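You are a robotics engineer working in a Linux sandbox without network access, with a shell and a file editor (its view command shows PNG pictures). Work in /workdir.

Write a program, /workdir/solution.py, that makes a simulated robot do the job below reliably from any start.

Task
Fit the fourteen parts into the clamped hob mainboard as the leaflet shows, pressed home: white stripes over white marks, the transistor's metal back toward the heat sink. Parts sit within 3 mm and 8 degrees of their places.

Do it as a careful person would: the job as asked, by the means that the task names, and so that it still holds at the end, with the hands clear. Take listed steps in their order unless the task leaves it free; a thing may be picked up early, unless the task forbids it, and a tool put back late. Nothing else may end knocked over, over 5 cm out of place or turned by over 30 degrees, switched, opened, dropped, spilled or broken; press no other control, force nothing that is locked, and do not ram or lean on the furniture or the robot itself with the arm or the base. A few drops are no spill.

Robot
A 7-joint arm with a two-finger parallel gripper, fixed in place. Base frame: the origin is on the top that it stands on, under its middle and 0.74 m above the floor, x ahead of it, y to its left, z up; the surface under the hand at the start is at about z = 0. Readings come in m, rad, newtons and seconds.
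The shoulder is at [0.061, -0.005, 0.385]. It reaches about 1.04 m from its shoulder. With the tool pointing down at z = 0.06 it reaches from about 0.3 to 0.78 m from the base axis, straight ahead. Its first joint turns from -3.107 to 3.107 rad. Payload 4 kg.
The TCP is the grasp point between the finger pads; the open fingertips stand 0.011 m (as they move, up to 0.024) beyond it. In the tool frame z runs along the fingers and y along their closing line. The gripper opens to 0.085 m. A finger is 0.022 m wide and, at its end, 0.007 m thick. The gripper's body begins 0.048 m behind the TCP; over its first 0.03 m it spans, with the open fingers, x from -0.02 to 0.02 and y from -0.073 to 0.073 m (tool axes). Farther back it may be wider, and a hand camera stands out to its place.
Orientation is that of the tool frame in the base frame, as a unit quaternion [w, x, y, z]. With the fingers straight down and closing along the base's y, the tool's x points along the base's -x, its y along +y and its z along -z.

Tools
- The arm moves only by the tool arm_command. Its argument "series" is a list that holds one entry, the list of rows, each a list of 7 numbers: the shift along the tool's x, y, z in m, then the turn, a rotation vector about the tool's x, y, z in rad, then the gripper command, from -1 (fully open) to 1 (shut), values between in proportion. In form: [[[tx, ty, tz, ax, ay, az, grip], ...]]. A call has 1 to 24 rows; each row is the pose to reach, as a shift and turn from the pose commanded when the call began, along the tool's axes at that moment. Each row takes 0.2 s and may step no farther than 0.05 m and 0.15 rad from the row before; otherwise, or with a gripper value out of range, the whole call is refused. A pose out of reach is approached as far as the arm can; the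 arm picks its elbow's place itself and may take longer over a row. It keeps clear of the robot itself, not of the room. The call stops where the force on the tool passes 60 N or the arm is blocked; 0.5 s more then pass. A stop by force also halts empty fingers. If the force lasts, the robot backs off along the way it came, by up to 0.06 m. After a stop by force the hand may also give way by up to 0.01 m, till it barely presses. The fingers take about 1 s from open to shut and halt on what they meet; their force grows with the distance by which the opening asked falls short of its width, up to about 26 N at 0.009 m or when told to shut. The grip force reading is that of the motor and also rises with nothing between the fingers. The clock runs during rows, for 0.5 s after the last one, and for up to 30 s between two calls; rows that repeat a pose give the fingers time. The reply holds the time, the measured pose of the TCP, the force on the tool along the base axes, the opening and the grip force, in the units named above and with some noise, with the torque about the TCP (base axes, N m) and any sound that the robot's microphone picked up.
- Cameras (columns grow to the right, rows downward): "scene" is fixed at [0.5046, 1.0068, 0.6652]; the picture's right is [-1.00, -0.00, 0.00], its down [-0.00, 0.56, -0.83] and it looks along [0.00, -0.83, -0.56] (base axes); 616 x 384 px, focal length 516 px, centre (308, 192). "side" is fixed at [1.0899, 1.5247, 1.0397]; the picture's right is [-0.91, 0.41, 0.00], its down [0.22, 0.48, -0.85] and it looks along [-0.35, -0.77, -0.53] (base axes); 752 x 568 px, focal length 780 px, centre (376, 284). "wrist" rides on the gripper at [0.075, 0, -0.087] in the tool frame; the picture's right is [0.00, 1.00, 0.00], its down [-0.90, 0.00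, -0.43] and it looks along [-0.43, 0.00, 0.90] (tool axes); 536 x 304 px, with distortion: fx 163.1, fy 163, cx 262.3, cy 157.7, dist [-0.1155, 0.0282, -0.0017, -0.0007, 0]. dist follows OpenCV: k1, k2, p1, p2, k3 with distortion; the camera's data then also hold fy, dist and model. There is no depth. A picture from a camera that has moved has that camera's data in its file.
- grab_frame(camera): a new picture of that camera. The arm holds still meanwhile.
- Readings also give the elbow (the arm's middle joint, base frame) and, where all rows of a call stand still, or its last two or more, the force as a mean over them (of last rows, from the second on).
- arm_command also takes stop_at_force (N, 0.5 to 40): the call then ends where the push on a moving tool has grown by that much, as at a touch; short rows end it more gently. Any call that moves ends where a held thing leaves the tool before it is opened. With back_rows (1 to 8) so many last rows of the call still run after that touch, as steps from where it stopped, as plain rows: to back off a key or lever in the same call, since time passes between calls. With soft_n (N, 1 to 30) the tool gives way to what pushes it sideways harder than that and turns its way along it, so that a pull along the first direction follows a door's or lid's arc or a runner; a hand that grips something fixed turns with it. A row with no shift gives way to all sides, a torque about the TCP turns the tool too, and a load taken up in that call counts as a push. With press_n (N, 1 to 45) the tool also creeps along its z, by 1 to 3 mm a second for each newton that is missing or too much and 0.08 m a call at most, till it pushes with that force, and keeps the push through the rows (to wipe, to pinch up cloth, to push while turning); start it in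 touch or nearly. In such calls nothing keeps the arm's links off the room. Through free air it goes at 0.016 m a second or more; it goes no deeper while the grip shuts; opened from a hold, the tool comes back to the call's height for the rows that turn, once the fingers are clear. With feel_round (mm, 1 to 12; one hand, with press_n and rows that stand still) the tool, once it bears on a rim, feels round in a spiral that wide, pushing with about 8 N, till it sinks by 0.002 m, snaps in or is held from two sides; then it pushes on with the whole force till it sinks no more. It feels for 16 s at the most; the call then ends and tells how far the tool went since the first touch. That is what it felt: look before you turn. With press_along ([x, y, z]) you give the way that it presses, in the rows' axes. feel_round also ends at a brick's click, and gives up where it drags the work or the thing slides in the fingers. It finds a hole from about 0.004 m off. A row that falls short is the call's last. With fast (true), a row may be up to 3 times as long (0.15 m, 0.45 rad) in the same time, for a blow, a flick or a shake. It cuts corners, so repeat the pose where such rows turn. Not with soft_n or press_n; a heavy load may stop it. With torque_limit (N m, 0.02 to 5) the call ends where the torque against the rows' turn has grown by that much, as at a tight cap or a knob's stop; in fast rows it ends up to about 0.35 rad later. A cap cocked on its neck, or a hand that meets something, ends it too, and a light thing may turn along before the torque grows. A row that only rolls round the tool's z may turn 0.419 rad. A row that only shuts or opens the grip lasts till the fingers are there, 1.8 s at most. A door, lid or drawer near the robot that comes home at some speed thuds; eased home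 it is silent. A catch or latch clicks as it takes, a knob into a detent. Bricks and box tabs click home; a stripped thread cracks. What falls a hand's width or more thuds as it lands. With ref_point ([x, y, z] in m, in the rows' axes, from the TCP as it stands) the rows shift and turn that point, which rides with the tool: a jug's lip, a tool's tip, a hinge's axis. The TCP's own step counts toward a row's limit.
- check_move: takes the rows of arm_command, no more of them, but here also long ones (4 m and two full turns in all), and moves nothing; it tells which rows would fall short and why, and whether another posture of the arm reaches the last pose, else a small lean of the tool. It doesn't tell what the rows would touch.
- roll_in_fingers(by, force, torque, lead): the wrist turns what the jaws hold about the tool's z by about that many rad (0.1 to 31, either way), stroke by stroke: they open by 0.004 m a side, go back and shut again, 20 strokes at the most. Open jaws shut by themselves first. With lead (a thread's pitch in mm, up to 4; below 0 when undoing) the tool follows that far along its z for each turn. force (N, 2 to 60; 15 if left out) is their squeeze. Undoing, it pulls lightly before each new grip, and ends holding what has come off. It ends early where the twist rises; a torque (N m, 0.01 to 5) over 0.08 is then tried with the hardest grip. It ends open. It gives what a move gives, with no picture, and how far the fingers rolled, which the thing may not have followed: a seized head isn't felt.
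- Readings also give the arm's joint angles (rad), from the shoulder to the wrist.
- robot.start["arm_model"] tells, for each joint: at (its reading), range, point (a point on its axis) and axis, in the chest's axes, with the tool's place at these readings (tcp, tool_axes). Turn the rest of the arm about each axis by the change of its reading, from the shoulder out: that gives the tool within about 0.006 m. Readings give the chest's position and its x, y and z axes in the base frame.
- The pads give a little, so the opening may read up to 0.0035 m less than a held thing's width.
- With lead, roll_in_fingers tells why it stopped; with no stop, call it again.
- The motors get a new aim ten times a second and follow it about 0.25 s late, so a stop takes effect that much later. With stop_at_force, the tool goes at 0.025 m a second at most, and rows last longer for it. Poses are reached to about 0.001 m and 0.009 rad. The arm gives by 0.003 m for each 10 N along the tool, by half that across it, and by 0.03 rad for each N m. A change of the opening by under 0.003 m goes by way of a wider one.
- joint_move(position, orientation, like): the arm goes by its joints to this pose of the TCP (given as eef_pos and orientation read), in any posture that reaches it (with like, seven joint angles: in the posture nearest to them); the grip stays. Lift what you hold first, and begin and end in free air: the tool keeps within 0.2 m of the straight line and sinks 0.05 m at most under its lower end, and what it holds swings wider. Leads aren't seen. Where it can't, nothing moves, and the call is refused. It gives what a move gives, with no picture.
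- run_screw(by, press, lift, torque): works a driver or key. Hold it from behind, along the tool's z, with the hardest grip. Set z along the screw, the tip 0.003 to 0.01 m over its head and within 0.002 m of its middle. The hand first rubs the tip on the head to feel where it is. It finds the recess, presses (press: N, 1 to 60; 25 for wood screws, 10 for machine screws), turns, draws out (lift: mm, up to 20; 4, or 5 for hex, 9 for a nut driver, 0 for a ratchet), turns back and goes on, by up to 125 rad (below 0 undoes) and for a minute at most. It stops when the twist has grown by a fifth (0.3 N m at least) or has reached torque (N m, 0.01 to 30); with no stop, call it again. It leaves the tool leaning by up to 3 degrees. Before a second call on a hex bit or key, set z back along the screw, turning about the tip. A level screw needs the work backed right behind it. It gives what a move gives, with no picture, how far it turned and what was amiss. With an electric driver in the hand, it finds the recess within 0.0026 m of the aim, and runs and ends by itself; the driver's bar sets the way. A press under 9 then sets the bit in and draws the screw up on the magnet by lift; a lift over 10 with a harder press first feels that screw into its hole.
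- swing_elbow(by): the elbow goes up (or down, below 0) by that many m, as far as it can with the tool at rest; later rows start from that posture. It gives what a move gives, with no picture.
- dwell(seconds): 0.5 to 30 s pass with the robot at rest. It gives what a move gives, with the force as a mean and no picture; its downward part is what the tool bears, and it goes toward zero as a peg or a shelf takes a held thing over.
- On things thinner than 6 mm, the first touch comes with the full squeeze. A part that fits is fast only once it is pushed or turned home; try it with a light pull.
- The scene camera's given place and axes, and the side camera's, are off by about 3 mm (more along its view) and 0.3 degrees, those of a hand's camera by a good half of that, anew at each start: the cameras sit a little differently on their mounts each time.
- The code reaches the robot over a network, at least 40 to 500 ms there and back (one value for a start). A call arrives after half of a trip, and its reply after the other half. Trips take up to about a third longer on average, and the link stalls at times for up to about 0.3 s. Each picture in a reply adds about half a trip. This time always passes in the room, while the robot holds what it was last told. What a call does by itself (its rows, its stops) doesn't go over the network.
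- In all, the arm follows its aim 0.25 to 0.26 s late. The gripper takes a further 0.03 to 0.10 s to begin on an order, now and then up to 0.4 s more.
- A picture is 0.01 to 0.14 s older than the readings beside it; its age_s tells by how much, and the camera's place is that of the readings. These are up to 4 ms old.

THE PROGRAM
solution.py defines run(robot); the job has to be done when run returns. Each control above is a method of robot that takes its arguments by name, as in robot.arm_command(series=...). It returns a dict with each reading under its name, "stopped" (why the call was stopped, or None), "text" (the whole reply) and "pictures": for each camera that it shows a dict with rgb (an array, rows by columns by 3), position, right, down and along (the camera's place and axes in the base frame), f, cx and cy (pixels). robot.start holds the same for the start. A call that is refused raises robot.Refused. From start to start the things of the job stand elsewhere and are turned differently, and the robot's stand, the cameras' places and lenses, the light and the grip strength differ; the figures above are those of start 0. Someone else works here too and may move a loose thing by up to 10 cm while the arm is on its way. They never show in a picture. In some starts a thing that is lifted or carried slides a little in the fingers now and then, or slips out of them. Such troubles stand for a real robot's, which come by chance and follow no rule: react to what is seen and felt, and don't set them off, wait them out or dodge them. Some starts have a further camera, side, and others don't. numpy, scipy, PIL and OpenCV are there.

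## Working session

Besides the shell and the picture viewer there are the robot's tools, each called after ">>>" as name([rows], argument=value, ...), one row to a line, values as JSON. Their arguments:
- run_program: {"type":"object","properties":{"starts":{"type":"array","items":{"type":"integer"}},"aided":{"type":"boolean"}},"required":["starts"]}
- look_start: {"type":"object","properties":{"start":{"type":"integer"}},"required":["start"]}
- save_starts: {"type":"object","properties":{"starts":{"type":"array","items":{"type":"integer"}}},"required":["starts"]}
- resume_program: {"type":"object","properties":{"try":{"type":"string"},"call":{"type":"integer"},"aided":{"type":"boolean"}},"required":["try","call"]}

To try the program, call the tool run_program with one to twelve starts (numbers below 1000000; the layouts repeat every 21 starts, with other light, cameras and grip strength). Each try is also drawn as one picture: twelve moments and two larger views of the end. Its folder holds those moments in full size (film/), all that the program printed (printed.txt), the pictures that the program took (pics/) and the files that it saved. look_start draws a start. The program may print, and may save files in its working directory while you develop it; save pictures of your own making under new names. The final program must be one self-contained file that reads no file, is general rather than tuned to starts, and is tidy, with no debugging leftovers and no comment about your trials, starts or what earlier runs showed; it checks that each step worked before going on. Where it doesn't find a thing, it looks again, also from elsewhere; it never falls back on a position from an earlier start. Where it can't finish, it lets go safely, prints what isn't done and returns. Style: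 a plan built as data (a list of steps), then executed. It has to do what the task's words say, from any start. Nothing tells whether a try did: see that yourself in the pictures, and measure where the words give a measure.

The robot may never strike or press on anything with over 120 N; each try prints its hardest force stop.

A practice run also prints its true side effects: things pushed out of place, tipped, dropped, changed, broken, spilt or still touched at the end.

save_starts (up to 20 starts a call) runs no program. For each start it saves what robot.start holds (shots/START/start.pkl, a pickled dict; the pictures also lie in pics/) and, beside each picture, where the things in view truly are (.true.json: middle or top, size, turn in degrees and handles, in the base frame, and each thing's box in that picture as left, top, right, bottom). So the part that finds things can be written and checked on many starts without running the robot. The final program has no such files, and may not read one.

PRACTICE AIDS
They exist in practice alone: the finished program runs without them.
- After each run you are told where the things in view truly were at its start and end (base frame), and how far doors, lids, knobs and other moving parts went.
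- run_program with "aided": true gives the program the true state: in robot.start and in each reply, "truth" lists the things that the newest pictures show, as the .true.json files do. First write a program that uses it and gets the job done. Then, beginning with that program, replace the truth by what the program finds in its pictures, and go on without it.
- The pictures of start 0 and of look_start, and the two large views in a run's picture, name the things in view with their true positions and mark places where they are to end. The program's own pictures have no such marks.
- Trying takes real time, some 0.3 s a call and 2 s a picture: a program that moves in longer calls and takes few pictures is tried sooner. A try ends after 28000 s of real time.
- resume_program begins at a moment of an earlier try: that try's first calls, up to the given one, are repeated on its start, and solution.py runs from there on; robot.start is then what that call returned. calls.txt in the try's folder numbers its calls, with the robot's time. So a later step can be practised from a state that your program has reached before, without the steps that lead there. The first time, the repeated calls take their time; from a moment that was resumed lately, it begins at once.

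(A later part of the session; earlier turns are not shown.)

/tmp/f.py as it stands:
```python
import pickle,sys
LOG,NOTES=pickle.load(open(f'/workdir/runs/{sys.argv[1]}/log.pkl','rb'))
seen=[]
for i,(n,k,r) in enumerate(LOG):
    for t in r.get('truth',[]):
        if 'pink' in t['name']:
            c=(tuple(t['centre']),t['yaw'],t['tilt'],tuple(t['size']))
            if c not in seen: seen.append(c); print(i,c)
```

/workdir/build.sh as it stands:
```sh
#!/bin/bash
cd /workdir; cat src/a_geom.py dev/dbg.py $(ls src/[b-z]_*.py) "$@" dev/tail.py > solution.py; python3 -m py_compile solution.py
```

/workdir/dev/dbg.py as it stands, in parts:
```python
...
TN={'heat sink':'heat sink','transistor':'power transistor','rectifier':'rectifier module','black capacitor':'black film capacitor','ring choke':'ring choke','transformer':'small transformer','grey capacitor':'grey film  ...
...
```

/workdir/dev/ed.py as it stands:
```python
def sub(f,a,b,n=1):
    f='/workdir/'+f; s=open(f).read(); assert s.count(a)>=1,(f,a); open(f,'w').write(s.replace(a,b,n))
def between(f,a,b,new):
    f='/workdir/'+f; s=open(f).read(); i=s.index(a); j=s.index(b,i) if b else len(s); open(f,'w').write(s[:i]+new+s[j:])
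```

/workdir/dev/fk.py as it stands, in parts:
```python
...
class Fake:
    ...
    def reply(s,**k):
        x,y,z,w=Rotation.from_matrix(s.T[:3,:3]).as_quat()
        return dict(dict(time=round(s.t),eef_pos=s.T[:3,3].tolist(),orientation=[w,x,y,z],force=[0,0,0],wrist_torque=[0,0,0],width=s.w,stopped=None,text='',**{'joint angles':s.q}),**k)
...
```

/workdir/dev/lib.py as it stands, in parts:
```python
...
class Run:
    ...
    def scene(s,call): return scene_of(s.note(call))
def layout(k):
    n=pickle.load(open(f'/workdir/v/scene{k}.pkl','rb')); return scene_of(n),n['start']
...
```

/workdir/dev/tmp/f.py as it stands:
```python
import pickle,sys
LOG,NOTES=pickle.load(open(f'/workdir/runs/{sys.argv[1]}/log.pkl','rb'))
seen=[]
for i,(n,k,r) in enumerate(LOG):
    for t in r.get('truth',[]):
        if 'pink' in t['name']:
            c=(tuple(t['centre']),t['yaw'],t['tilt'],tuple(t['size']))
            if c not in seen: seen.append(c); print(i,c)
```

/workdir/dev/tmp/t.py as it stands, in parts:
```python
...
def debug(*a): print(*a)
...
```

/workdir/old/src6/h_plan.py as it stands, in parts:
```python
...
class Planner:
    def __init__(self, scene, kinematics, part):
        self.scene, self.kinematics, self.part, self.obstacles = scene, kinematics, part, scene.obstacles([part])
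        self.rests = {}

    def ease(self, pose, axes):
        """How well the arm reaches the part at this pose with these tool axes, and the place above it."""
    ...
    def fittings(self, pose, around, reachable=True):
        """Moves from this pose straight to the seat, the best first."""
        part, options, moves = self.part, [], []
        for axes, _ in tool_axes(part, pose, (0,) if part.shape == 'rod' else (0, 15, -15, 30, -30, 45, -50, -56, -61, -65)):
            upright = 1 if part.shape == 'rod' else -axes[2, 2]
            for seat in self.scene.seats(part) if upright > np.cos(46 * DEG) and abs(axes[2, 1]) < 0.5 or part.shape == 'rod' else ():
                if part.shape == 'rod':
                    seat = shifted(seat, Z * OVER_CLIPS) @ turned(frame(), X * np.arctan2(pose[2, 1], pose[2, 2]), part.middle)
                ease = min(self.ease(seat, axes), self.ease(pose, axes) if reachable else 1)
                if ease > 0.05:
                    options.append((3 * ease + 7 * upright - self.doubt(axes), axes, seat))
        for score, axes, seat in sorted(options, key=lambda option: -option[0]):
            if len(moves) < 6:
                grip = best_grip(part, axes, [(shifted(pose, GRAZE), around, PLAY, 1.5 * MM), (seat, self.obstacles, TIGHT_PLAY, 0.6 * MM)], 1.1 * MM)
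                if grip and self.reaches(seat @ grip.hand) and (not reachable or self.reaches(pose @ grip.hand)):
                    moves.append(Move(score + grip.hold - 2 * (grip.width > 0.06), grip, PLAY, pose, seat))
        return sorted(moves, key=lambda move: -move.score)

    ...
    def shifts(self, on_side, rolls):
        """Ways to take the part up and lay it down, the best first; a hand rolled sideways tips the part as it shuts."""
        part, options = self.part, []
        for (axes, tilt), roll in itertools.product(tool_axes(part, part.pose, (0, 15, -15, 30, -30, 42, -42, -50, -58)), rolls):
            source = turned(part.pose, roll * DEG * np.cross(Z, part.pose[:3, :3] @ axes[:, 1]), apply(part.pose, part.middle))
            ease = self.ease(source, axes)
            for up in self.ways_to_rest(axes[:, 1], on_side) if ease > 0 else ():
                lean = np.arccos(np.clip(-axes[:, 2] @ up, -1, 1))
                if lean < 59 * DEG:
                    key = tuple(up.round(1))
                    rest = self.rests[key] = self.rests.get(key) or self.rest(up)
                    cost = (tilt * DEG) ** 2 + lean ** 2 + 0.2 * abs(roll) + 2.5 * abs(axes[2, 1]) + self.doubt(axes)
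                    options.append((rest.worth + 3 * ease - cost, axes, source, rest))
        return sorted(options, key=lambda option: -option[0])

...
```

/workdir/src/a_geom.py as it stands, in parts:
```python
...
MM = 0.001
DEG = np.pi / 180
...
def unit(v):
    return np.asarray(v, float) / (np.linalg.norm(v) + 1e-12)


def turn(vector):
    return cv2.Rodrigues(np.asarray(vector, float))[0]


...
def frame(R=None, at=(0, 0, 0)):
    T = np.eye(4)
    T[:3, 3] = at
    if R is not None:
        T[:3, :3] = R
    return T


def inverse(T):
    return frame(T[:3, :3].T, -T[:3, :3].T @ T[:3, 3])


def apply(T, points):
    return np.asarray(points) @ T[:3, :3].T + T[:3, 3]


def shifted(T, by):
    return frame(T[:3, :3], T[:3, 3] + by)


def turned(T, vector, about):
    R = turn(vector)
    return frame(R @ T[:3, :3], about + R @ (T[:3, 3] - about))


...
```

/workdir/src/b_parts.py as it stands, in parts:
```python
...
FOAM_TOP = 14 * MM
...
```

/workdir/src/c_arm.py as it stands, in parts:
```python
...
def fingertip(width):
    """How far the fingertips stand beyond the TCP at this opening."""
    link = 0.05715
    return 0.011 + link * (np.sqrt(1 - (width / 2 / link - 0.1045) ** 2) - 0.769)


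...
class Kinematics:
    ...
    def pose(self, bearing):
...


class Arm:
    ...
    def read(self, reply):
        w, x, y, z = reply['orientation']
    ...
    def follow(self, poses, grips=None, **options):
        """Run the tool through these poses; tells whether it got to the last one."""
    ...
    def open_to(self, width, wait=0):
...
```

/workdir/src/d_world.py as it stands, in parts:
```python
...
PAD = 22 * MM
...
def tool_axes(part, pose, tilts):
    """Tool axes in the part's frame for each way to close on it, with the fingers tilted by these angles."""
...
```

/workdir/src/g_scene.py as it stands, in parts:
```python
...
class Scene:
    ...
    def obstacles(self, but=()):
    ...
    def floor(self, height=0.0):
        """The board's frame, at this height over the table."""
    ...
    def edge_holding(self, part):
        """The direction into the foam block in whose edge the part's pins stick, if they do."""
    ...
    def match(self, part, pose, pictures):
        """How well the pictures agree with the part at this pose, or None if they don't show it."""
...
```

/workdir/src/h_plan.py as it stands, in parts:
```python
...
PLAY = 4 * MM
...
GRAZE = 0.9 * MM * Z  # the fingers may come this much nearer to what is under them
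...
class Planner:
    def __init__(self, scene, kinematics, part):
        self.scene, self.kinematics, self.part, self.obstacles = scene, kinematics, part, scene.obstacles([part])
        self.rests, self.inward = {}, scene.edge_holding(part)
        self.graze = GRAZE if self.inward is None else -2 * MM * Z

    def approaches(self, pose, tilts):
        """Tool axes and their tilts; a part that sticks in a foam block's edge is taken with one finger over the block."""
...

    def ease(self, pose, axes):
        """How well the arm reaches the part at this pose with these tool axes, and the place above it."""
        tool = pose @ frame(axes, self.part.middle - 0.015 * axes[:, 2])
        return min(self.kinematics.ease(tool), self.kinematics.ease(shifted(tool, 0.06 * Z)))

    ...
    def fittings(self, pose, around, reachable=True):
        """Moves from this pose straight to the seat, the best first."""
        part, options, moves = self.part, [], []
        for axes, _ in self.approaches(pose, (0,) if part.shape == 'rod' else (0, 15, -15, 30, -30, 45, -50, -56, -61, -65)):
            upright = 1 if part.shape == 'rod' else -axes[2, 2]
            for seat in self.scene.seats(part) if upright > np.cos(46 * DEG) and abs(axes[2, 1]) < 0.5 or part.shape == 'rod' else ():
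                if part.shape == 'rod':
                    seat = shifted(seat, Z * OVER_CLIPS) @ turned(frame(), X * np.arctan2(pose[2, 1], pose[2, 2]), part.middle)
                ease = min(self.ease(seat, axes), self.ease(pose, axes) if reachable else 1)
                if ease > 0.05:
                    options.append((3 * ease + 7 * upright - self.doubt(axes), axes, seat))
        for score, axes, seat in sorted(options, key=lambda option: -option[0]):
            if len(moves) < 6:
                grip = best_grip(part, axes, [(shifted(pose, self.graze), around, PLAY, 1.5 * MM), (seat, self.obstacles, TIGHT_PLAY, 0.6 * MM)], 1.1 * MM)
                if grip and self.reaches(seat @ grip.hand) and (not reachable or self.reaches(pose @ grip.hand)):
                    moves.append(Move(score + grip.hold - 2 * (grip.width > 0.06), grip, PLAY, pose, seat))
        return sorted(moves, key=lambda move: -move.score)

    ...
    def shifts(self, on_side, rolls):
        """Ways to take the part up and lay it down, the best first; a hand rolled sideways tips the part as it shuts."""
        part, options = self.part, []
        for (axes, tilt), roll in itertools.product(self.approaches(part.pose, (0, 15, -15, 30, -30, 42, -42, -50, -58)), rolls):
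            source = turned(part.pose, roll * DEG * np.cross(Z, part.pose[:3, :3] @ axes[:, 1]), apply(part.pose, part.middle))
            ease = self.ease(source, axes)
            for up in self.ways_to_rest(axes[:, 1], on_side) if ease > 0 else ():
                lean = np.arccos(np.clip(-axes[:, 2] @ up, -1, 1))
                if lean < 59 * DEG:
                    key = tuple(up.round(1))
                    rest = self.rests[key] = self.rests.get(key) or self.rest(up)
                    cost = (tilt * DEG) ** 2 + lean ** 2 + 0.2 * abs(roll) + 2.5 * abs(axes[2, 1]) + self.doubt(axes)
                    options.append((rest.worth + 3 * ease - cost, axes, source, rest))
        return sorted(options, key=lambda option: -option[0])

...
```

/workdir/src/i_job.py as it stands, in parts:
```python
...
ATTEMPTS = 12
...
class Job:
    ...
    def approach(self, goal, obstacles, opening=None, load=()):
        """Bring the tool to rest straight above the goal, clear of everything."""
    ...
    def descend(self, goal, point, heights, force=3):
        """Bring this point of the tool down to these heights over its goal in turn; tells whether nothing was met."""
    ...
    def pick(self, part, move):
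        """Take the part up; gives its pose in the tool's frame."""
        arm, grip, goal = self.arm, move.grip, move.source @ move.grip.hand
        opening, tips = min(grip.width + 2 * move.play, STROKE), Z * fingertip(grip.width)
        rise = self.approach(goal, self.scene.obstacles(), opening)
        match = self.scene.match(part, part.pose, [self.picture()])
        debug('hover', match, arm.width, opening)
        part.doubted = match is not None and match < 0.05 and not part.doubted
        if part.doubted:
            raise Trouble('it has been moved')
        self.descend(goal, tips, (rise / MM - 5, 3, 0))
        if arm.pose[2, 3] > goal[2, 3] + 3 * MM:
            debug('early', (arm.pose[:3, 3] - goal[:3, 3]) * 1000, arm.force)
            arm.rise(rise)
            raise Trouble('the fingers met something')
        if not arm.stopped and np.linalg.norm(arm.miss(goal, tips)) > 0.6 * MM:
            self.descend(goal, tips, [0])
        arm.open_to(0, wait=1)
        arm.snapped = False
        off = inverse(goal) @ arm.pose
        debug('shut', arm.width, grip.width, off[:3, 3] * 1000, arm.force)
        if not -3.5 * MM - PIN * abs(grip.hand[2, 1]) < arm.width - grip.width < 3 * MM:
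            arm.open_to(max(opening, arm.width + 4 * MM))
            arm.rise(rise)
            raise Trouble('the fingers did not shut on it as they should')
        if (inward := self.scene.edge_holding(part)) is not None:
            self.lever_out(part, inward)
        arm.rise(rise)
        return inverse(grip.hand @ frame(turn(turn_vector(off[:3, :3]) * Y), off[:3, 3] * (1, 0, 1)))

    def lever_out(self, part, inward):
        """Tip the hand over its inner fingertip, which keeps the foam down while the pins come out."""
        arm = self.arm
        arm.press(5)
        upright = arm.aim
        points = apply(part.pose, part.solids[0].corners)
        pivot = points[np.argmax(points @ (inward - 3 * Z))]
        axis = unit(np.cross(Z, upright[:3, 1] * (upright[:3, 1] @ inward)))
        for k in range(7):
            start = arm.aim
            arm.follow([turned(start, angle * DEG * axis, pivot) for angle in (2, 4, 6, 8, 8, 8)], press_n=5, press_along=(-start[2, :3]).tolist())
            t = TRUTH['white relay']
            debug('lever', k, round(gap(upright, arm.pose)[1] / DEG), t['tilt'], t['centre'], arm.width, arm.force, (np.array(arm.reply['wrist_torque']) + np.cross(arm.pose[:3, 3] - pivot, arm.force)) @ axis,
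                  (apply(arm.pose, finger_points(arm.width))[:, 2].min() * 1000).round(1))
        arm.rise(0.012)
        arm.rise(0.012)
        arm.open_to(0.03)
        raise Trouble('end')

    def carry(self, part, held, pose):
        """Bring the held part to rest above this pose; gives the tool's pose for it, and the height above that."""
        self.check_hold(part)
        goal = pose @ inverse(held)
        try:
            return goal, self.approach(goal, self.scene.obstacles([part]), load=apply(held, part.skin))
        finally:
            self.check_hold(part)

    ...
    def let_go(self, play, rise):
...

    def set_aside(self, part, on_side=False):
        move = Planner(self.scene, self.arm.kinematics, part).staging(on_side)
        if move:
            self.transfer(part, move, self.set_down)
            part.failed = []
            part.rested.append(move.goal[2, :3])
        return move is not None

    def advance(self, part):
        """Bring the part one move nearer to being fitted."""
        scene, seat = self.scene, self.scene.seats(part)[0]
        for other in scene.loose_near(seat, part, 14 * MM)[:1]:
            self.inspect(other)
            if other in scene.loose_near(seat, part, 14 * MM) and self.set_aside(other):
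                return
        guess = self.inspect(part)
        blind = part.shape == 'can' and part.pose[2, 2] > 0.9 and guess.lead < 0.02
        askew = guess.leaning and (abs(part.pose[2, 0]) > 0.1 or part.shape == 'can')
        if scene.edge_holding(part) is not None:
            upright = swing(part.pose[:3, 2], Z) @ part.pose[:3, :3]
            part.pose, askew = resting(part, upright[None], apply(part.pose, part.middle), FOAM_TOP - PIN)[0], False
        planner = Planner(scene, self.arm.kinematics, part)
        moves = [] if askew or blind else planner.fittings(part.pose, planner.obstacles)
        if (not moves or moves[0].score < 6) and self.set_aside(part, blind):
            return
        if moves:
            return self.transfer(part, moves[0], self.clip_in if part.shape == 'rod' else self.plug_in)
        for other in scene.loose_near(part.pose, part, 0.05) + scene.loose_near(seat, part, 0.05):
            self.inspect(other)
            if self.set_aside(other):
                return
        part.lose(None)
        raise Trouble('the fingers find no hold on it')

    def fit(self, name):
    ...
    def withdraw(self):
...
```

```bash
cd /workdir && python3 - <<'E'
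exec(open('dev/ed.py').read())
between('src/h_plan.py','        self.rests, self.inward','    def ease(','        self.rests = {}\n\n')
sub('src/h_plan.py','[(shifted(pose, self.graze), around','[(shifted(pose, GRAZE), around')
sub('src/h_plan.py','for axes, _ in self.approaches(pose, (0,)','for axes, _ in tool_axes(part, pose, (0,)')
sub('src/h_plan.py','itertools.product(self.approaches(part.pose, (0, 15','itertools.product(tool_axes(part, part.pose, (0, 15')
between('src/i_job.py','        if scene.edge_holding(part) is not None:','        planner = Planner(scene','')
sub('src/i_job.py','''        blind = part.shape == 'can' and''','''        if (inward := scene.edge_holding(part)) is not None:
            return self.work_loose(part, inward)
        blind = part.shape == 'can' and''')
sub('src/i_job.py','''        if (inward := self.scene.edge_holding(part)) is not None:
            self.lever_out(part, inward)
''','')
between('src/i_job.py','    def lever_out(','    def carry(','')
sub('src/i_job.py','''    def set_aside(self''','''    def work_loose(self, part, inward):
        """A part that sticks in a foam block's edge would lift the block; tip it slowly over onto the block instead."""
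        arm = self.arm
        side = max((X, -X, Y, -Y), key=lambda side: part.pose[:3, :3] @ side @ inward)
        inward, width = unit(part.pose[:3, :3] @ side * (1, 1, 0)), abs(np.cross(Z, side) @ part.size)
        pivot = np.r_[apply(part.pose, part.middle)[:2], FOAM_TOP + MM] + inward * abs(side @ part.size) / 2
        axis, corner = np.cross(Z, inward), np.array([-PAD / 2, 0, fingertip(width)])
        R = turn(13 * DEG * axis) @ np.stack([-inward, axis, -Z], 1)
        for deeper in (1, 4, 8):
            goal = frame(R, pivot + 3 * MM * Z + deeper * MM * inward - R @ corner)
            rise = self.approach(goal, self.scene.obstacles(), width + 2 * PLAY + MM)
            if self.descend(goal, corner, (rise / MM, 4, 0)):
                arm.open_to(0, wait=1)
                for _ in range(4 * (abs(arm.width - width) < 3 * MM)):
                    poses = [turned(arm.aim, angle * DEG * axis, pivot) for angle in np.linspace(0, 8, 22)]
                    arm.follow(poses, press_n=5, press_along=(-arm.aim[2, :3]).tolist())
                    debug('tipping', TRUTH.get(TN[part.name]), arm.reply['wrist_torque'])
            self.let_go(PLAY, 0.03)
        part.pose = turned(part.pose, 90 * DEG * axis, pivot)

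    def set_aside(self''')
s=open('dev/x4.py').read()
s=s[:s.index("    part=[p")]+'''
    job.surveys=1
    global ATTEMPTS; ATTEMPTS=3
    try: job.fit('relay')
    except Trouble as e: print(e)
    job.withdraw()
'''
open('dev/x4.py','w').write(s)
E
./build.sh dev/x4.py && echo ok
```

```text
ok
```

>>> run_program(starts=[2], aided=true)

```text
start 2: the program ran to its end; ended at 405 s after 107 calls; force stops 0; side effects: none; picture: runs/020_start2/film.png
truly, at the start (base frame, m): heat sink middle [0.495, -0.086, 0.019], turned 102.0 degrees; power transistor middle [0.447, -0.277, 0.022], turned 180.0 degrees; rectifier module middle [-0.133, -0.235, 0.021], turned -164.0 degrees; ring choke middle [0.498, -0.417, 0.008], turned 132.0 degrees; black film capacitor middle [0.016, -0.418, 0.009], turned -46.0 degrees; control card middle [-0.139, -0.288, 0.025], turned -164.0 degrees; grey film capacitor middle [0.251, -0.156, 0.01], turned 10.0 degrees; small transformer middle [0.213, -0.398, 0.014], turned 175.0 degrees; ceramic fuse middle [0.097, -0.377, 0.003], turned 19.0 degrees; yellow film capacitor middle [0.541, -0.26, 0.007], turned 91.0 degrees; white relay middle [-0.041, -0.21, 0.02], turned -170.0 degrees; blue can capacitor middle [0.147, -0.11, 0.007], turned -176.0 degrees; purple can capacitor middle [0.332, -0.427, 0.006], turned -170.0 degrees; buzzer middle [-0.083, -0.384, 0.01], turned 137.0 degrees; pink parts block middle [0.385, -0.277, 0.007], turned 180.0 degrees
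truly, at the end (base frame, m): heat sink middle [0.495, -0.086, 0.019], turned 102.0 degrees; power transistor middle [0.447, -0.277, 0.022], turned 180.0 degrees; rectifier module middle [-0.137, -0.233, 0.021], turned -165.0 degrees; ring choke middle [0.498, -0.417, 0.008], turned 132.0 degrees; black film capacitor middle [0.016, -0.418, 0.009], turned -46.0 degrees; control card middle [-0.143, -0.286, 0.025], turned -165.0 degrees; grey film capacitor middle [0.251, -0.156, 0.01], turned 10.0 degrees; small transformer middle [0.213, -0.398, 0.014], turned 175.0 degrees; ceramic fuse middle [0.097, -0.377, 0.003], turned 19.0 degrees; yellow film capacitor middle [0.541, -0.26, 0.007], turned 91.0 degrees; white relay middle [0.126, -0.24, 0.026], turned 180.0 degrees; blue can capacitor middle [0.147, -0.11, 0.007], turned -176.0 degrees; purple can capacitor middle [0.332, -0.427, 0.006], turned -170.0 degrees; buzzer middle [-0.083, -0.384, 0.01], turned 137.0 degrees; pink parts block middle [0.385, -0.277, 0.007], turned 180.0 degrees; leaflet middle [0.097, -0.548, 0.133], turned -180.0 degrees
relay: the fingers met something; trying again
cpu 91 wall 339 calls 107
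```

```bash
cd /workdir && grep -v " spot \|travel\|descend" runs/020_start2/debug.txt | sed -E "s/'name.*'centre'//; s/'size.*'yaw'//; s/'foot.*\}//" | cut -c1-200 | head -50; python3 /tmp/f.py 020_start2
```

```text
#0 ===== relay 0.0
#9 inspect relay 3 (0.6, 0.72, 0.019, True, 'at [170.9, -72.3, 22.7] up [0.13, 0.04, 0.99] yaw -171', 'ERR [0.9, 0.9, -0.3] dyaw 178 tilt 7/0')
#16 tipping {: [-0.042, -0.211, 0.021], : -172.0, 'tilt': 6,  [0.05, 0.04, -0.01]
#17 tipping {: [-0.043, -0.211, 0.021], : -172.0, 'tilt': 13,  [0.05, 0.06, 0.03]
#18 tipping {: [-0.044, -0.211, 0.021], : -171.0, 'tilt': 18,  [0.04, 0.08, 0.06]
#19 tipping {: [-0.045, -0.211, 0.022], : -171.0, 'tilt': 22,  [-0.01, 0.11, 0.06]
#28 tipping {: [-0.046, -0.21, 0.022], : -172.0, 'tilt': 26,  [0.08, 0.11, 0.08]
#29 tipping {: [-0.047, -0.21, 0.023], : -172.0, 'tilt': 29,  [0.07, 0.13, 0.1]
#30 tipping {: [-0.048, -0.21, 0.023], : -172.0, 'tilt': 34,  [0.08, 0.11, 0.09]
#31 tipping {: [-0.05, -0.21, 0.023], : -172.0, 'tilt': 38,  [0.01, 0.1, 0.06]
#40 tipping {: [-0.051, -0.211, 0.024], : -172.0, 'tilt': 42,  [-0.04, 0.17, 0.09]
#41 tipping {: [-0.052, -0.211, 0.024], : -172.0, 'tilt': 46,  [-0.04, 0.17, 0.02]
#42 tipping {: [-0.053, -0.211, 0.024], : -172.0, 'tilt': 50,  [0.09, 0.1, 0.02]
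#43 tipping {: [-0.054, -0.211, 0.025], : -172.0, 'tilt': 58,  [0.01, -0.13, -0.02]
#46 ===== relay 159.0
#46 NOWAY 9
#46 NO TRAVEL [-0.0575 -0.2117  0.0245] [0.  0.  1.8] None
#47 NOWAY 7
#47 NO TRAVEL [-0.0575 -0.2117  0.0245] [-0.9842 -0.1772  0.8   ] None
#51 inspect relay 1 (0.7, 0.84, 0.025, False, 'at [192.7, -69.1, 23.5] up [-1.0, 0.0, 0.0] yaw 8', 'ERR [0.7, 0.0, -0.5] dyaw -60 tilt 89/90')
#59 inspect relay 3 (0.5, 0.47, 0.018, False, 'at [192.7, -69.1, 23.5] up [-1.0, 0.0, 0.0] yaw 98', 'ERR [-2.7, 2.6, -0.5] dyaw 29 tilt 89/90')
#59 move relay plug_in 9.8 3.3 0.016 0.004 [[-0.0, -1.0, -0.0], [0.6, 0.0, -0.8]] at [4.0, -42.0, 28.0] up [0.0, 0.0, 1.0] yaw 0
#64 hover 0.06236502 0.0237 0.024
#66 early [ 0.5388 -0.3703  5.4771] [-0.9  0.  -0.5]
#67 TROUBLE the fingers met something
#67 ===== relay 258.1
#78 inspect relay 3 (0.5, 0.54, 0.002, False, 'at [192.9, -69.4, 23.5] up [-1.0, 0.0, 0.0] yaw 98', 'ERR [-2.9, 2.9, -0.5] dyaw 11 tilt 89/90')
#83 inspect relay 5 (0.5, 0.56, 0.049, False, 'at [192.8, -69.4, 23.5] up [-1.0, 0.0, 0.0] yaw 7', 'ERR [0.6, 0.3, -0.5] dyaw -79 tilt 89/90')
#83 move relay plug_in 8.5 3.1 0.016 0.004 [[0.0, 1.0, 0.0], [0.7, 0.0, -0.7]] at [4.0, -42.0, 28.0] up [0.0, 0.0, 1.0] yaw 0
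#86 hover None 0.0243 0.024
#91 shut 0.0157 0.016 [-0.3886  0.6996  0.1175] [0.01 0.19 0.04]
#97 inhand relay [ 0.5 -0.1  0.4] dyaw 0 tilt 0 toolz [-0.  -0.7 -0.7] match -0.3331769
#100 touch [ 0.2 -0.4  5.9] True
#101 firm [ 0.3 -0.2  0.6] 
0 ((-0.138, -0.236, 0.012), -164.0, 0, (0.19, 0.146, 0.024))
26 ((-0.139, -0.234, 0.012), -164.0, 0, (0.19, 0.146, 0.024))
27 ((-0.139, -0.234, 0.012), -165.0, 0, (0.19, 0.146, 0.024))
29 ((-0.14, -0.234, 0.012), -165.0, 0, (0.19, 0.146, 0.024))
31 ((-0.14, -0.234, 0.013), -165.0, 0, (0.19, 0.146, 0.024))
32 ((-0.14, -0.233, 0.012), -165.0, 0, (0.19, 0.146, 0.024))
39 ((-0.141, -0.234, 0.012), -165.0, 0, (0.19, 0.146, 0.024))
40 ((-0.141, -0.233, 0.012), -165.0, 0, (0.19, 0.146, 0.024))
43 ((-0.142, -0.234, 0.012), -165.0, 0, (0.19, 0.146, 0.024))
94 ((0.385, -0.277, 0.007), 180.0, 0, (0.19, 0.146, 0.014))
```

```bash
cd /workdir && grep -n "inspect buzzer\|TROUBLE" runs/014_start14/debug.txt | tail -22 | cut -c1-190; python3 - <<'E'
exec(open('/workdir/dev/lib.py').read())
for k in range(21):
    S,st=layout(k); 
    d=sorted([(round(np.linalg.norm(apply(inverse(S.floor()),p.pose[:3,3])[:2]),2),p.name[:6]) for p in S.parts if p.pose is not None])[::-1][:2]
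    c=min(np.linalg.norm(apply(inverse(S.floor()),T[:3,3])[:2]) for T,h in S.clutter if h[2]>0.04)
    print(k,d,round(c,2),end=' | ')
E
```

```text
599:#662 inspect buzzer 5 (0.44, 0.43, 0.0, False, 'at [175.5, 56.0, 13.0] up [0.0, 0.0, 1.0] yaw -92', 'ERR [0.6, 0.3, 0.0] dyaw 122 tilt 0/0')
600:#662 TROUBLE it is not where it seemed to be
625:#723 inspect buzzer 3 (0.15, 0.24, 0.002, False, 'at [9.2, -3.0, 33.5] up [0.6, -0.14, 0.79] yaw -60', 'ERR [166.5, 61.0, 21.1] dyaw 154 tilt 37/0')
628:#728 inspect buzzer 5 None
629:#728 TROUBLE it is not where it seemed to be
664:#788 inspect buzzer 3 (0.3, 0.49, 0.001, False, 'at [543.8, -47.8, 10.6] up [0.03, -0.61, 0.79] yaw -112', 'ERR [-365.9, 103.7, -1.8] dyaw 102 tilt 37/0')
667:#793 inspect buzzer 5 (0.3, 0.43, 0.004, False, 'at [544.0, -47.8, 11.4] up [-0.17, -0.59, 0.79] yaw 39', 'ERR [-368.7, 106.0, -1.0] dyaw 254 tilt 37/0')
673:#795 TROUBLE it has been moved
678:#804 inspect buzzer 3 (0.39, 0.51, 0.0, False, 'at [573.0, -10.3, 13.5] up [0.6, -0.15, 0.79] yaw -18', 'ERR [-398.3, 68.0, 1.1] dyaw 196 tilt 37/0')
681:#810 inspect buzzer 5 (0.34, 0.28, 0.008, False, 'at [573.8, -10.4, 13.5] up [0.61, 0.07, 0.79] yaw -39', 'ERR [-399.3, 68.0, 1.2] dyaw 175 tilt 37/0')
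690:#816 TROUBLE the fingers met something
695:#824 inspect buzzer 3 (0.29, 0.5, 0.009, False, 'at [594.9, -5.1, 13.5] up [0.6, 0.15, 0.79] yaw 11', 'ERR [-420.3, 60.8, 1.1] dyaw 226 tilt 37/0')
698:#824 TROUBLE the fingers find no hold on it
724:#858 TROUBLE it is not to be seen
750:#909 TROUBLE it is not to be seen
783:#942 TROUBLE it is not to be seen
824:#972 inspect buzzer 0 None
825:#972 TROUBLE it is not where it seemed to be
852:#1003 TROUBLE it is not to be seen
884:#1045 TROUBLE it is not to be seen
915:#1065 TROUBLE it is not to be seen
948:#1082 TROUBLE it is not to be seen
0 [(0.39, 'fuse'), (0.35, 'heat s')] 0.43 | 1 [(0.41, 'heat s'), (0.32, 'transi')] 0.49 | 2 [(0.41, 'heat s'), (0.4, 'yellow')] 0.48 | 3 [(0.42, 'black '), (0.36, 'relay')] 0.48 | 4 [(0.43, 'buzzer'), (0.38, 'purple')] 0.48 | 5 [(0.43, 'transf'), (0.42, 'blue c')] 0.48 | 6 [(0.45, 'blue c'), (0.37, 'transf')] 0.48 | 7 [(0.43, 'black '), (0.41, 'ring c')] 0.49 | 8 [(0.46, 'grey c'), (0.4, 'transf')] 0.48 | 9 [(0.37, 'transf'), (0.35, 'heat s')] 0.49 | 10 [(0.38, 'fuse'), (0.34, 'transi')] 0.48 | 11 [(0.48, 'buzzer'), (0.36, 'transf')] 0.43 | 12 [(0.37, 'heat s'), (0.37, 'grey c')] 0.48 | 13 [(0.39, 'ring c'), (0.38, 'buzzer')] 0.48 | 14 [(0.43, 'grey c'), (0.41, 'black ')] 0.54 | 15 [(0.42, 'purple'), (0.41, 'ring c')] 0.49 | 16 [(0.45, 'black '), (0.37, 'grey c')] 0.48 | 17 [(0.42, 'buzzer'), (0.42, 'blue c')] 0.32 | Traceback (most recent call last):
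  File "<stdin>", line 3, in <module>
  File "<string>", line 63, in layout
FileNotFoundError: [Errno 2] No such file or directory: '/workdir/v/scene18.pkl'
```

```bash
cd /workdir && cat > dev/tmp/ins.py <<'E'
import re,glob,collections,sys
import numpy as np
rows=collections.defaultdict(list)
for f in sorted(sum([glob.glob(f'runs/{p}_*/debug.txt') for p in sys.argv[1:]],[])):
    for l in open(f):
        m=re.match(r"#(\d+) inspect (.*?) (\d) \((\S+), (\S+), (\S+), (\w+), .*ERR \[(.*?)\] dyaw (\S+) tilt (\d+)/(\d+)",l)
        if m:
            e=np.linalg.norm([float(x) for x in m[8].split(',')]); rows[m[2]].append((float(m[4]),float(m[5]),e))
for k,v in rows.items():
    v=np.array(v); g=v[v[:,2]<4]; b=v[v[:,2]>12]
    print(k.ljust(17),len(g),'fit',np.percentile(g[:,0],[0,10,50]).round(2),'match',np.percentile(g[:,1],[0,10,50]).round(2),'| far',sorted([(float(a),float(c)) for a,c,_ in b if a>=0.2 and c>=0.22])[::-1][:6])
E
python3 dev/tmp/ins.py 012 013 014
```

```text
relay             13 fit [0.56 0.59 0.67] match [0.57 0.73 0.86] | far []
purple can        16 fit [0.39 0.45 0.62] match [0.55 0.63 0.76] | far []
blue can          13 fit [0.43 0.44 0.55] match [0.48 0.56 0.73] | far []
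yellow capacitor  18 fit [0.52 0.54 0.59] match [0.67 0.69 0.74] | far []
buzzer            22 fit [0.3  0.36 0.45] match [0.43 0.44 0.49] | far [(0.39, 0.51), (0.34, 0.28), (0.3, 0.49), (0.3, 0.43), (0.29, 0.5)]
black capacitor   46 fit [0.34 0.42 0.54] match [0.47 0.52 0.56] | far []
heat sink         12 fit [0.33 0.33 0.5 ] match [0.41 0.42 0.72] | far []
transistor        13 fit [0.46 0.47 0.53] match [0.41 0.43 0.53] | far [(0.53, 0.3), (0.51, 0.26), (0.46, 0.33), (0.45, 0.26), (0.43, 0.22), (0.41, 0.25)]
rectifier         14 fit [0.41 0.46 0.56] match [0.52 0.54 0.59] | far []
ring choke        14 fit [0.49 0.49 0.52] match [0.47 0.48 0.52] | far []
transformer       10 fit [0.4  0.42 0.46] match [0.41 0.48 0.54] | far []
grey capacitor    14 fit [0.62 0.63 0.66] match [0.66 0.67 0.76] | far []
control card      8 fit [0.48 0.52 0.54] match [0.48 0.52 0.57] | far []
fuse              9 fit [0.3  0.48 0.62] match [0.23 0.58 0.76] | far []
```

```bash
cd /workdir; tail -qn1 runs/014_*/printed.txt runs/009_*/printed.txt; cat dev/slips.py; grep -h "slipped" runs/01[1-4]_*/debug.txt | wc -l; grep -c "slipped" runs/01[1-4]_*/debug.txt; grep -c " move " runs/01[1-4]_*/debug.txt; cat dev/fk.py
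```

```text
cpu 314 wall 1886 calls 736
cpu 423 wall 2297 calls 882
cpu 1194 wall 3625 calls 1104
cpu 487 wall 2484 calls 846
cpu 2846 wall 6165 calls 1301
cpu 351 wall 1918 calls 821
CAL [ 0.4681 -0.0007  0.0212] [ 0.3399  0.7448 -1.6743  0.1238  0.0213  0.786 ] 0.6640625
CAL [ 0.1301 -0.3328  0.0209] [ 1.5282  1.8958 -0.5172 -0.7595  0.8672  1.0352] 0.65625
CAL [0.3972 0.1402 0.0215] [-0.5057  2.9324  0.212  -0.1792  1.6187  0.0505] 0.703125
CAL [0.2824 0.3802 0.0208] [ 1.0351  0.8128 -1.6644  2.4509  4.1369 -1.535 ] 0.8046875
CAL [0.468  0.069  0.0209] [ 0.2684 -0.6444  1.2881 -1.9438  2.9965 -1.0933] 0.6875
CAL [0.5388 0.07   0.0215] [ 0.3535 -0.9192 -3.5709  3.4865  2.1825  1.4782] 0.7421875
CAL [0.3968 0.069  0.0208] [-0.4974  1.2404 -2.9671 -1.4185 -0.3975  4.3486] 0.7890625
CAL [0.4682 0.0698 0.0205] [ 1.1371  0.5175 -1.289  -1.2495  2.8826  3.9653] 0.734375
CAL [ 0.1804 -0.2823  0.0207] [-1.3641  0.9406 -2.3425 -5.978   1.1512 -2.2696] 0.703125
CAL [ 0.0795 -0.3327  0.0208] [-0.7528  1.0588 -3.1224 -4.2706  1.6252 -2.3508] 0.828125
CAL [ 0.2304 -0.3325  0.0215] [-1.5718  2.3502  2.1476 -1.202   0.9228 -1.6773] 0.7109375
CAL [0.4676 0.1392 0.0315] [ -1.7034   5.398  -13.1881  -5.6937  54.0607 -52.7273] 0.3515625
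exec(open('/workdir/dev/lib.py').read())
import re
for d in sorted(glob.glob('/workdir/runs/'+sys.argv[1]+'*')):
    name=d.split('/')[-1]
    if not os.path.exists(d+'/debug.txt') or not os.path.exists(d+'/log.pkl'): continue
    R=Run(name); ev=[]; n=0; last=None
    for l in open(d+'/debug.txt'):
        m=re.match(r'#(\d+) (?:move|grab) (\S+)',l)
        if m: part=m[2]
        m=re.match(r'#(\d+) shut',l)
        if m: n+=1; last=int(m[1])
        m=re.match(r'#(\d+) .*held thing left',l)
        if m and last:
            i=int(m[1]); r=R.L[i-1][2]; r0=R.L[last-1][2]
            ev.append('%s#%d(+%d,t%.1f,dz%.0f,dxy%.0f,w%.0f/%.0f,f%.0f)'%(part[:5],i,i-last,r['time']-r0['time'],1000*(r['eef_pos'][2]-r0['eef_pos'][2]),1000*np.linalg.norm(np.subtract(r['eef_pos'],r0['eef_pos'])[:2]),r['width']*1000,r0['width']*1000,r0['grasp_force']))
    print(name,'picks',n,*ev)
20
runs/011_start0/debug.txt:1
runs/011_start12/debug.txt:8
runs/011_start4/debug.txt:2
runs/012_start0/debug.txt:0
runs/012_start10/debug.txt:1
runs/012_start9/debug.txt:1
runs/013_start0/debug.txt:0
runs/013_start12/debug.txt:2
runs/013_start2/debug.txt:0
runs/013_start6/debug.txt:0
runs/014_start0/debug.txt:0
runs/014_start12/debug.txt:2
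runs/014_start14/debug.txt:2
runs/014_start2/debug.txt:0
runs/014_start6/debug.txt:1
runs/014_start8/debug.txt:0
runs/011_start0/debug.txt:38
runs/011_start12/debug.txt:73
runs/011_start4/debug.txt:90
runs/012_start0/debug.txt:1
runs/012_start10/debug.txt:2
runs/012_start9/debug.txt:2
runs/013_start0/debug.txt:24
runs/013_start12/debug.txt:6
runs/013_start2/debug.txt:12
runs/013_start6/debug.txt:6
runs/014_start0/debug.txt:20
runs/014_start12/debug.txt:25
runs/014_start14/debug.txt:21
runs/014_start2/debug.txt:31
runs/014_start6/debug.txt:27
runs/014_start8/debug.txt:22
exec(open('/workdir/dev/lib.py').read())
from multiprocessing import Pool
class Fake:
    class Refused(Exception): pass
    def __init__(s,i):
        s.start=pickle.load(open(f'/workdir/shots/{i}/start.pkl','rb')); s.kin=Kinematics(s.start); s.q=np.array(s.start['joint angles'])
        w,x,y,z=s.start['orientation']; s.T=frame(Rotation.from_quat([x,y,z,w]).as_matrix(),s.start['eef_pos']); s.w=0.085; s.block=0; s.t=0; s.n=dict(j=0)
    def reply(s,**k):
        x,y,z,w=Rotation.from_matrix(s.T[:3,:3]).as_quat()
        return dict(dict(time=round(s.t),eef_pos=s.T[:3,3].tolist(),orientation=[w,x,y,z],force=[0,0,0],wrist_torque=[0,0,0],width=s.w,stopped=None,text='',**{'joint angles':s.q}),**k)
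    def arm_command(s,series,**o):
        T0=s.T; last=np.eye(4); assert 1<=len(series[0])<=24
        if o.get('stop_at_force') in (2,2.5) and len(series[0])>5: return s.reply(stopped='touch')
        for r in series[0]:
            S=frame(turn(r[3:6]),r[:3]); d,a=gap(last,S); assert d<=0.05 and a<=0.15,(d,a); last=S
            q=s.kin.track(s.q,[T0@S]); s.t+=0.2
            if q is None: s.n['short']=s.n.get('short',0)+1; return s.reply(text='out of reach')
            s.q=q; s.T=T0@S; s.w=max((1-r[6])/2*STROKE,s.block if r[6]==1 else 0)
            if r[6]<1: s.block=0
        s.t+=0.8
        if 'press_n' in o: return s.reply(heard='snap' if s.w<1e-4 else None)
        return s.reply()
    def joint_move(s,position,orientation,like):
        w,x,y,z=orientation; s.T=frame(Rotation.from_quat([x,y,z,w]).as_matrix(),position); s.q=np.array(like); s.n['j']+=1; return s.reply()
def one(k):
    global debug,print
    log=[]; debug=lambda *a: log.append(a); print=lambda *a: log.append(('P',)+a)
    S,n=layout(k); F=Fake(n); J=Job(F); J.scene=S; rng=np.random.default_rng(k+int(os.environ.get('SEED',0)))
    def inspect(p):
        return Estimate(p.pose,1,1,0.0 if p.name=='buzzer' else 0.1,lean_of(p,p.pose)>6*DEG)
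    J.inspect=inspect; J.picture=lambda *a:None; S.match=lambda *a:1; J.feel_holes=lambda h,p,f: J.descend(h,p,[5])
    pk=J.pick
    def pick(p,m):
        J.arm.open_to(0.02); F.block=0
        oo=J.arm.open_to
        def ot(w,wait=0):
            if w==0: F.block=m.grip.width
            oo(w,wait)
        J.arm.open_to=ot
        try: return pk(p,m)
        finally: J.arm.open_to=oo
    J.pick=pick
    sd=J.set_down
    def set_down(p,h,m): sd(p,h,m); p.pose=m.goal
    J.set_down=set_down
    out=[]
    for p in S.parts:
        if os.environ.get('SEED'):
            up=p.rests[rng.integers(len(p.rests))] if rng.random()<0.3 else turn(rng.random()*6.3*Z)@Y if p.shape=='can' else Y*rng.choice([1,-1])
            up=Y if up[2]>0.9 and not p.stands else up
            for _ in range(200):
                at=apply(S.floor(),rng.uniform(-1,1,3)*(0.3,0.17,0)); lv=S.ground(at[None])[0]
                T=resting(p,(turn(rng.random()*6.3*Z)@swing(up,Z))[None],at,lv)[0]
                if lv<0.021 and S.obstacles([p]).distances(apply(shifted(T,0.002*Z),p.skin)).min()>0.001 and np.ptp(S.ground(apply(T,p.hull)))==0 and np.linalg.norm(at)>0.3: break
            p.pose=T
        if p.pose is None: out.append(p.name+':-'); continue
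        t=time.time(); i0=len(log); keep=p.pose
        for i in range(5):
            try: J.advance(p)
            except Trouble as e:
                log.append(('T',str(e)[:18]))
                if p.pose is None: break
            if p.fitted: break
        if not p.fitted: p.pose=S.seats(p)[0]; p.fitted=True; log.append(('T','FAILED '+pose_text(S,p,keep)))
        d=''
        for a in log[i0:]:
            if a[0]=='move':
                up=eval(a[8].split('up ')[1].split(' yaw')[0])
                d+=('' if a[1]==p.name else a[1])+('F' if a[2]!='set_down' else 'P' if 0.3<up[2]<0.95 else 'T' if up[2]<-0.9 else 'E' if abs(up[0])>0.9 and p.shape!='can' else 's')+('%.0f'%a[4] if a[4]<2 else '')+('t%d'%(a[6]*1000) if a[6]<PLAY else '')+('z' if abs(a[7][0][2])>0.5 else '')
            if a[0]=='T': d+='<'+a[1]+'>'
            if a[0]=='top touch' and a[3]>9: d+='L%d'%a[3]
        if d not in('F','sF'): out.append(f'{p.name[:6]}:{d}'+(f'({time.time()-t:.0f}s)' if time.time()-t>40 else ''))
    pickle.dump(log,open(f'v/fk{k}.pkl','wb'))
    return f'{k} {F.n} '+' '.join(out)
with Pool(2) as pool:
    for o in pool.imap(one,[k for k in range(21) if k!=18] if sys.argv[1]=='all' else eval(sys.argv[1])): sys.stdout.write(o+'\n'); sys.stdout.flush()
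```

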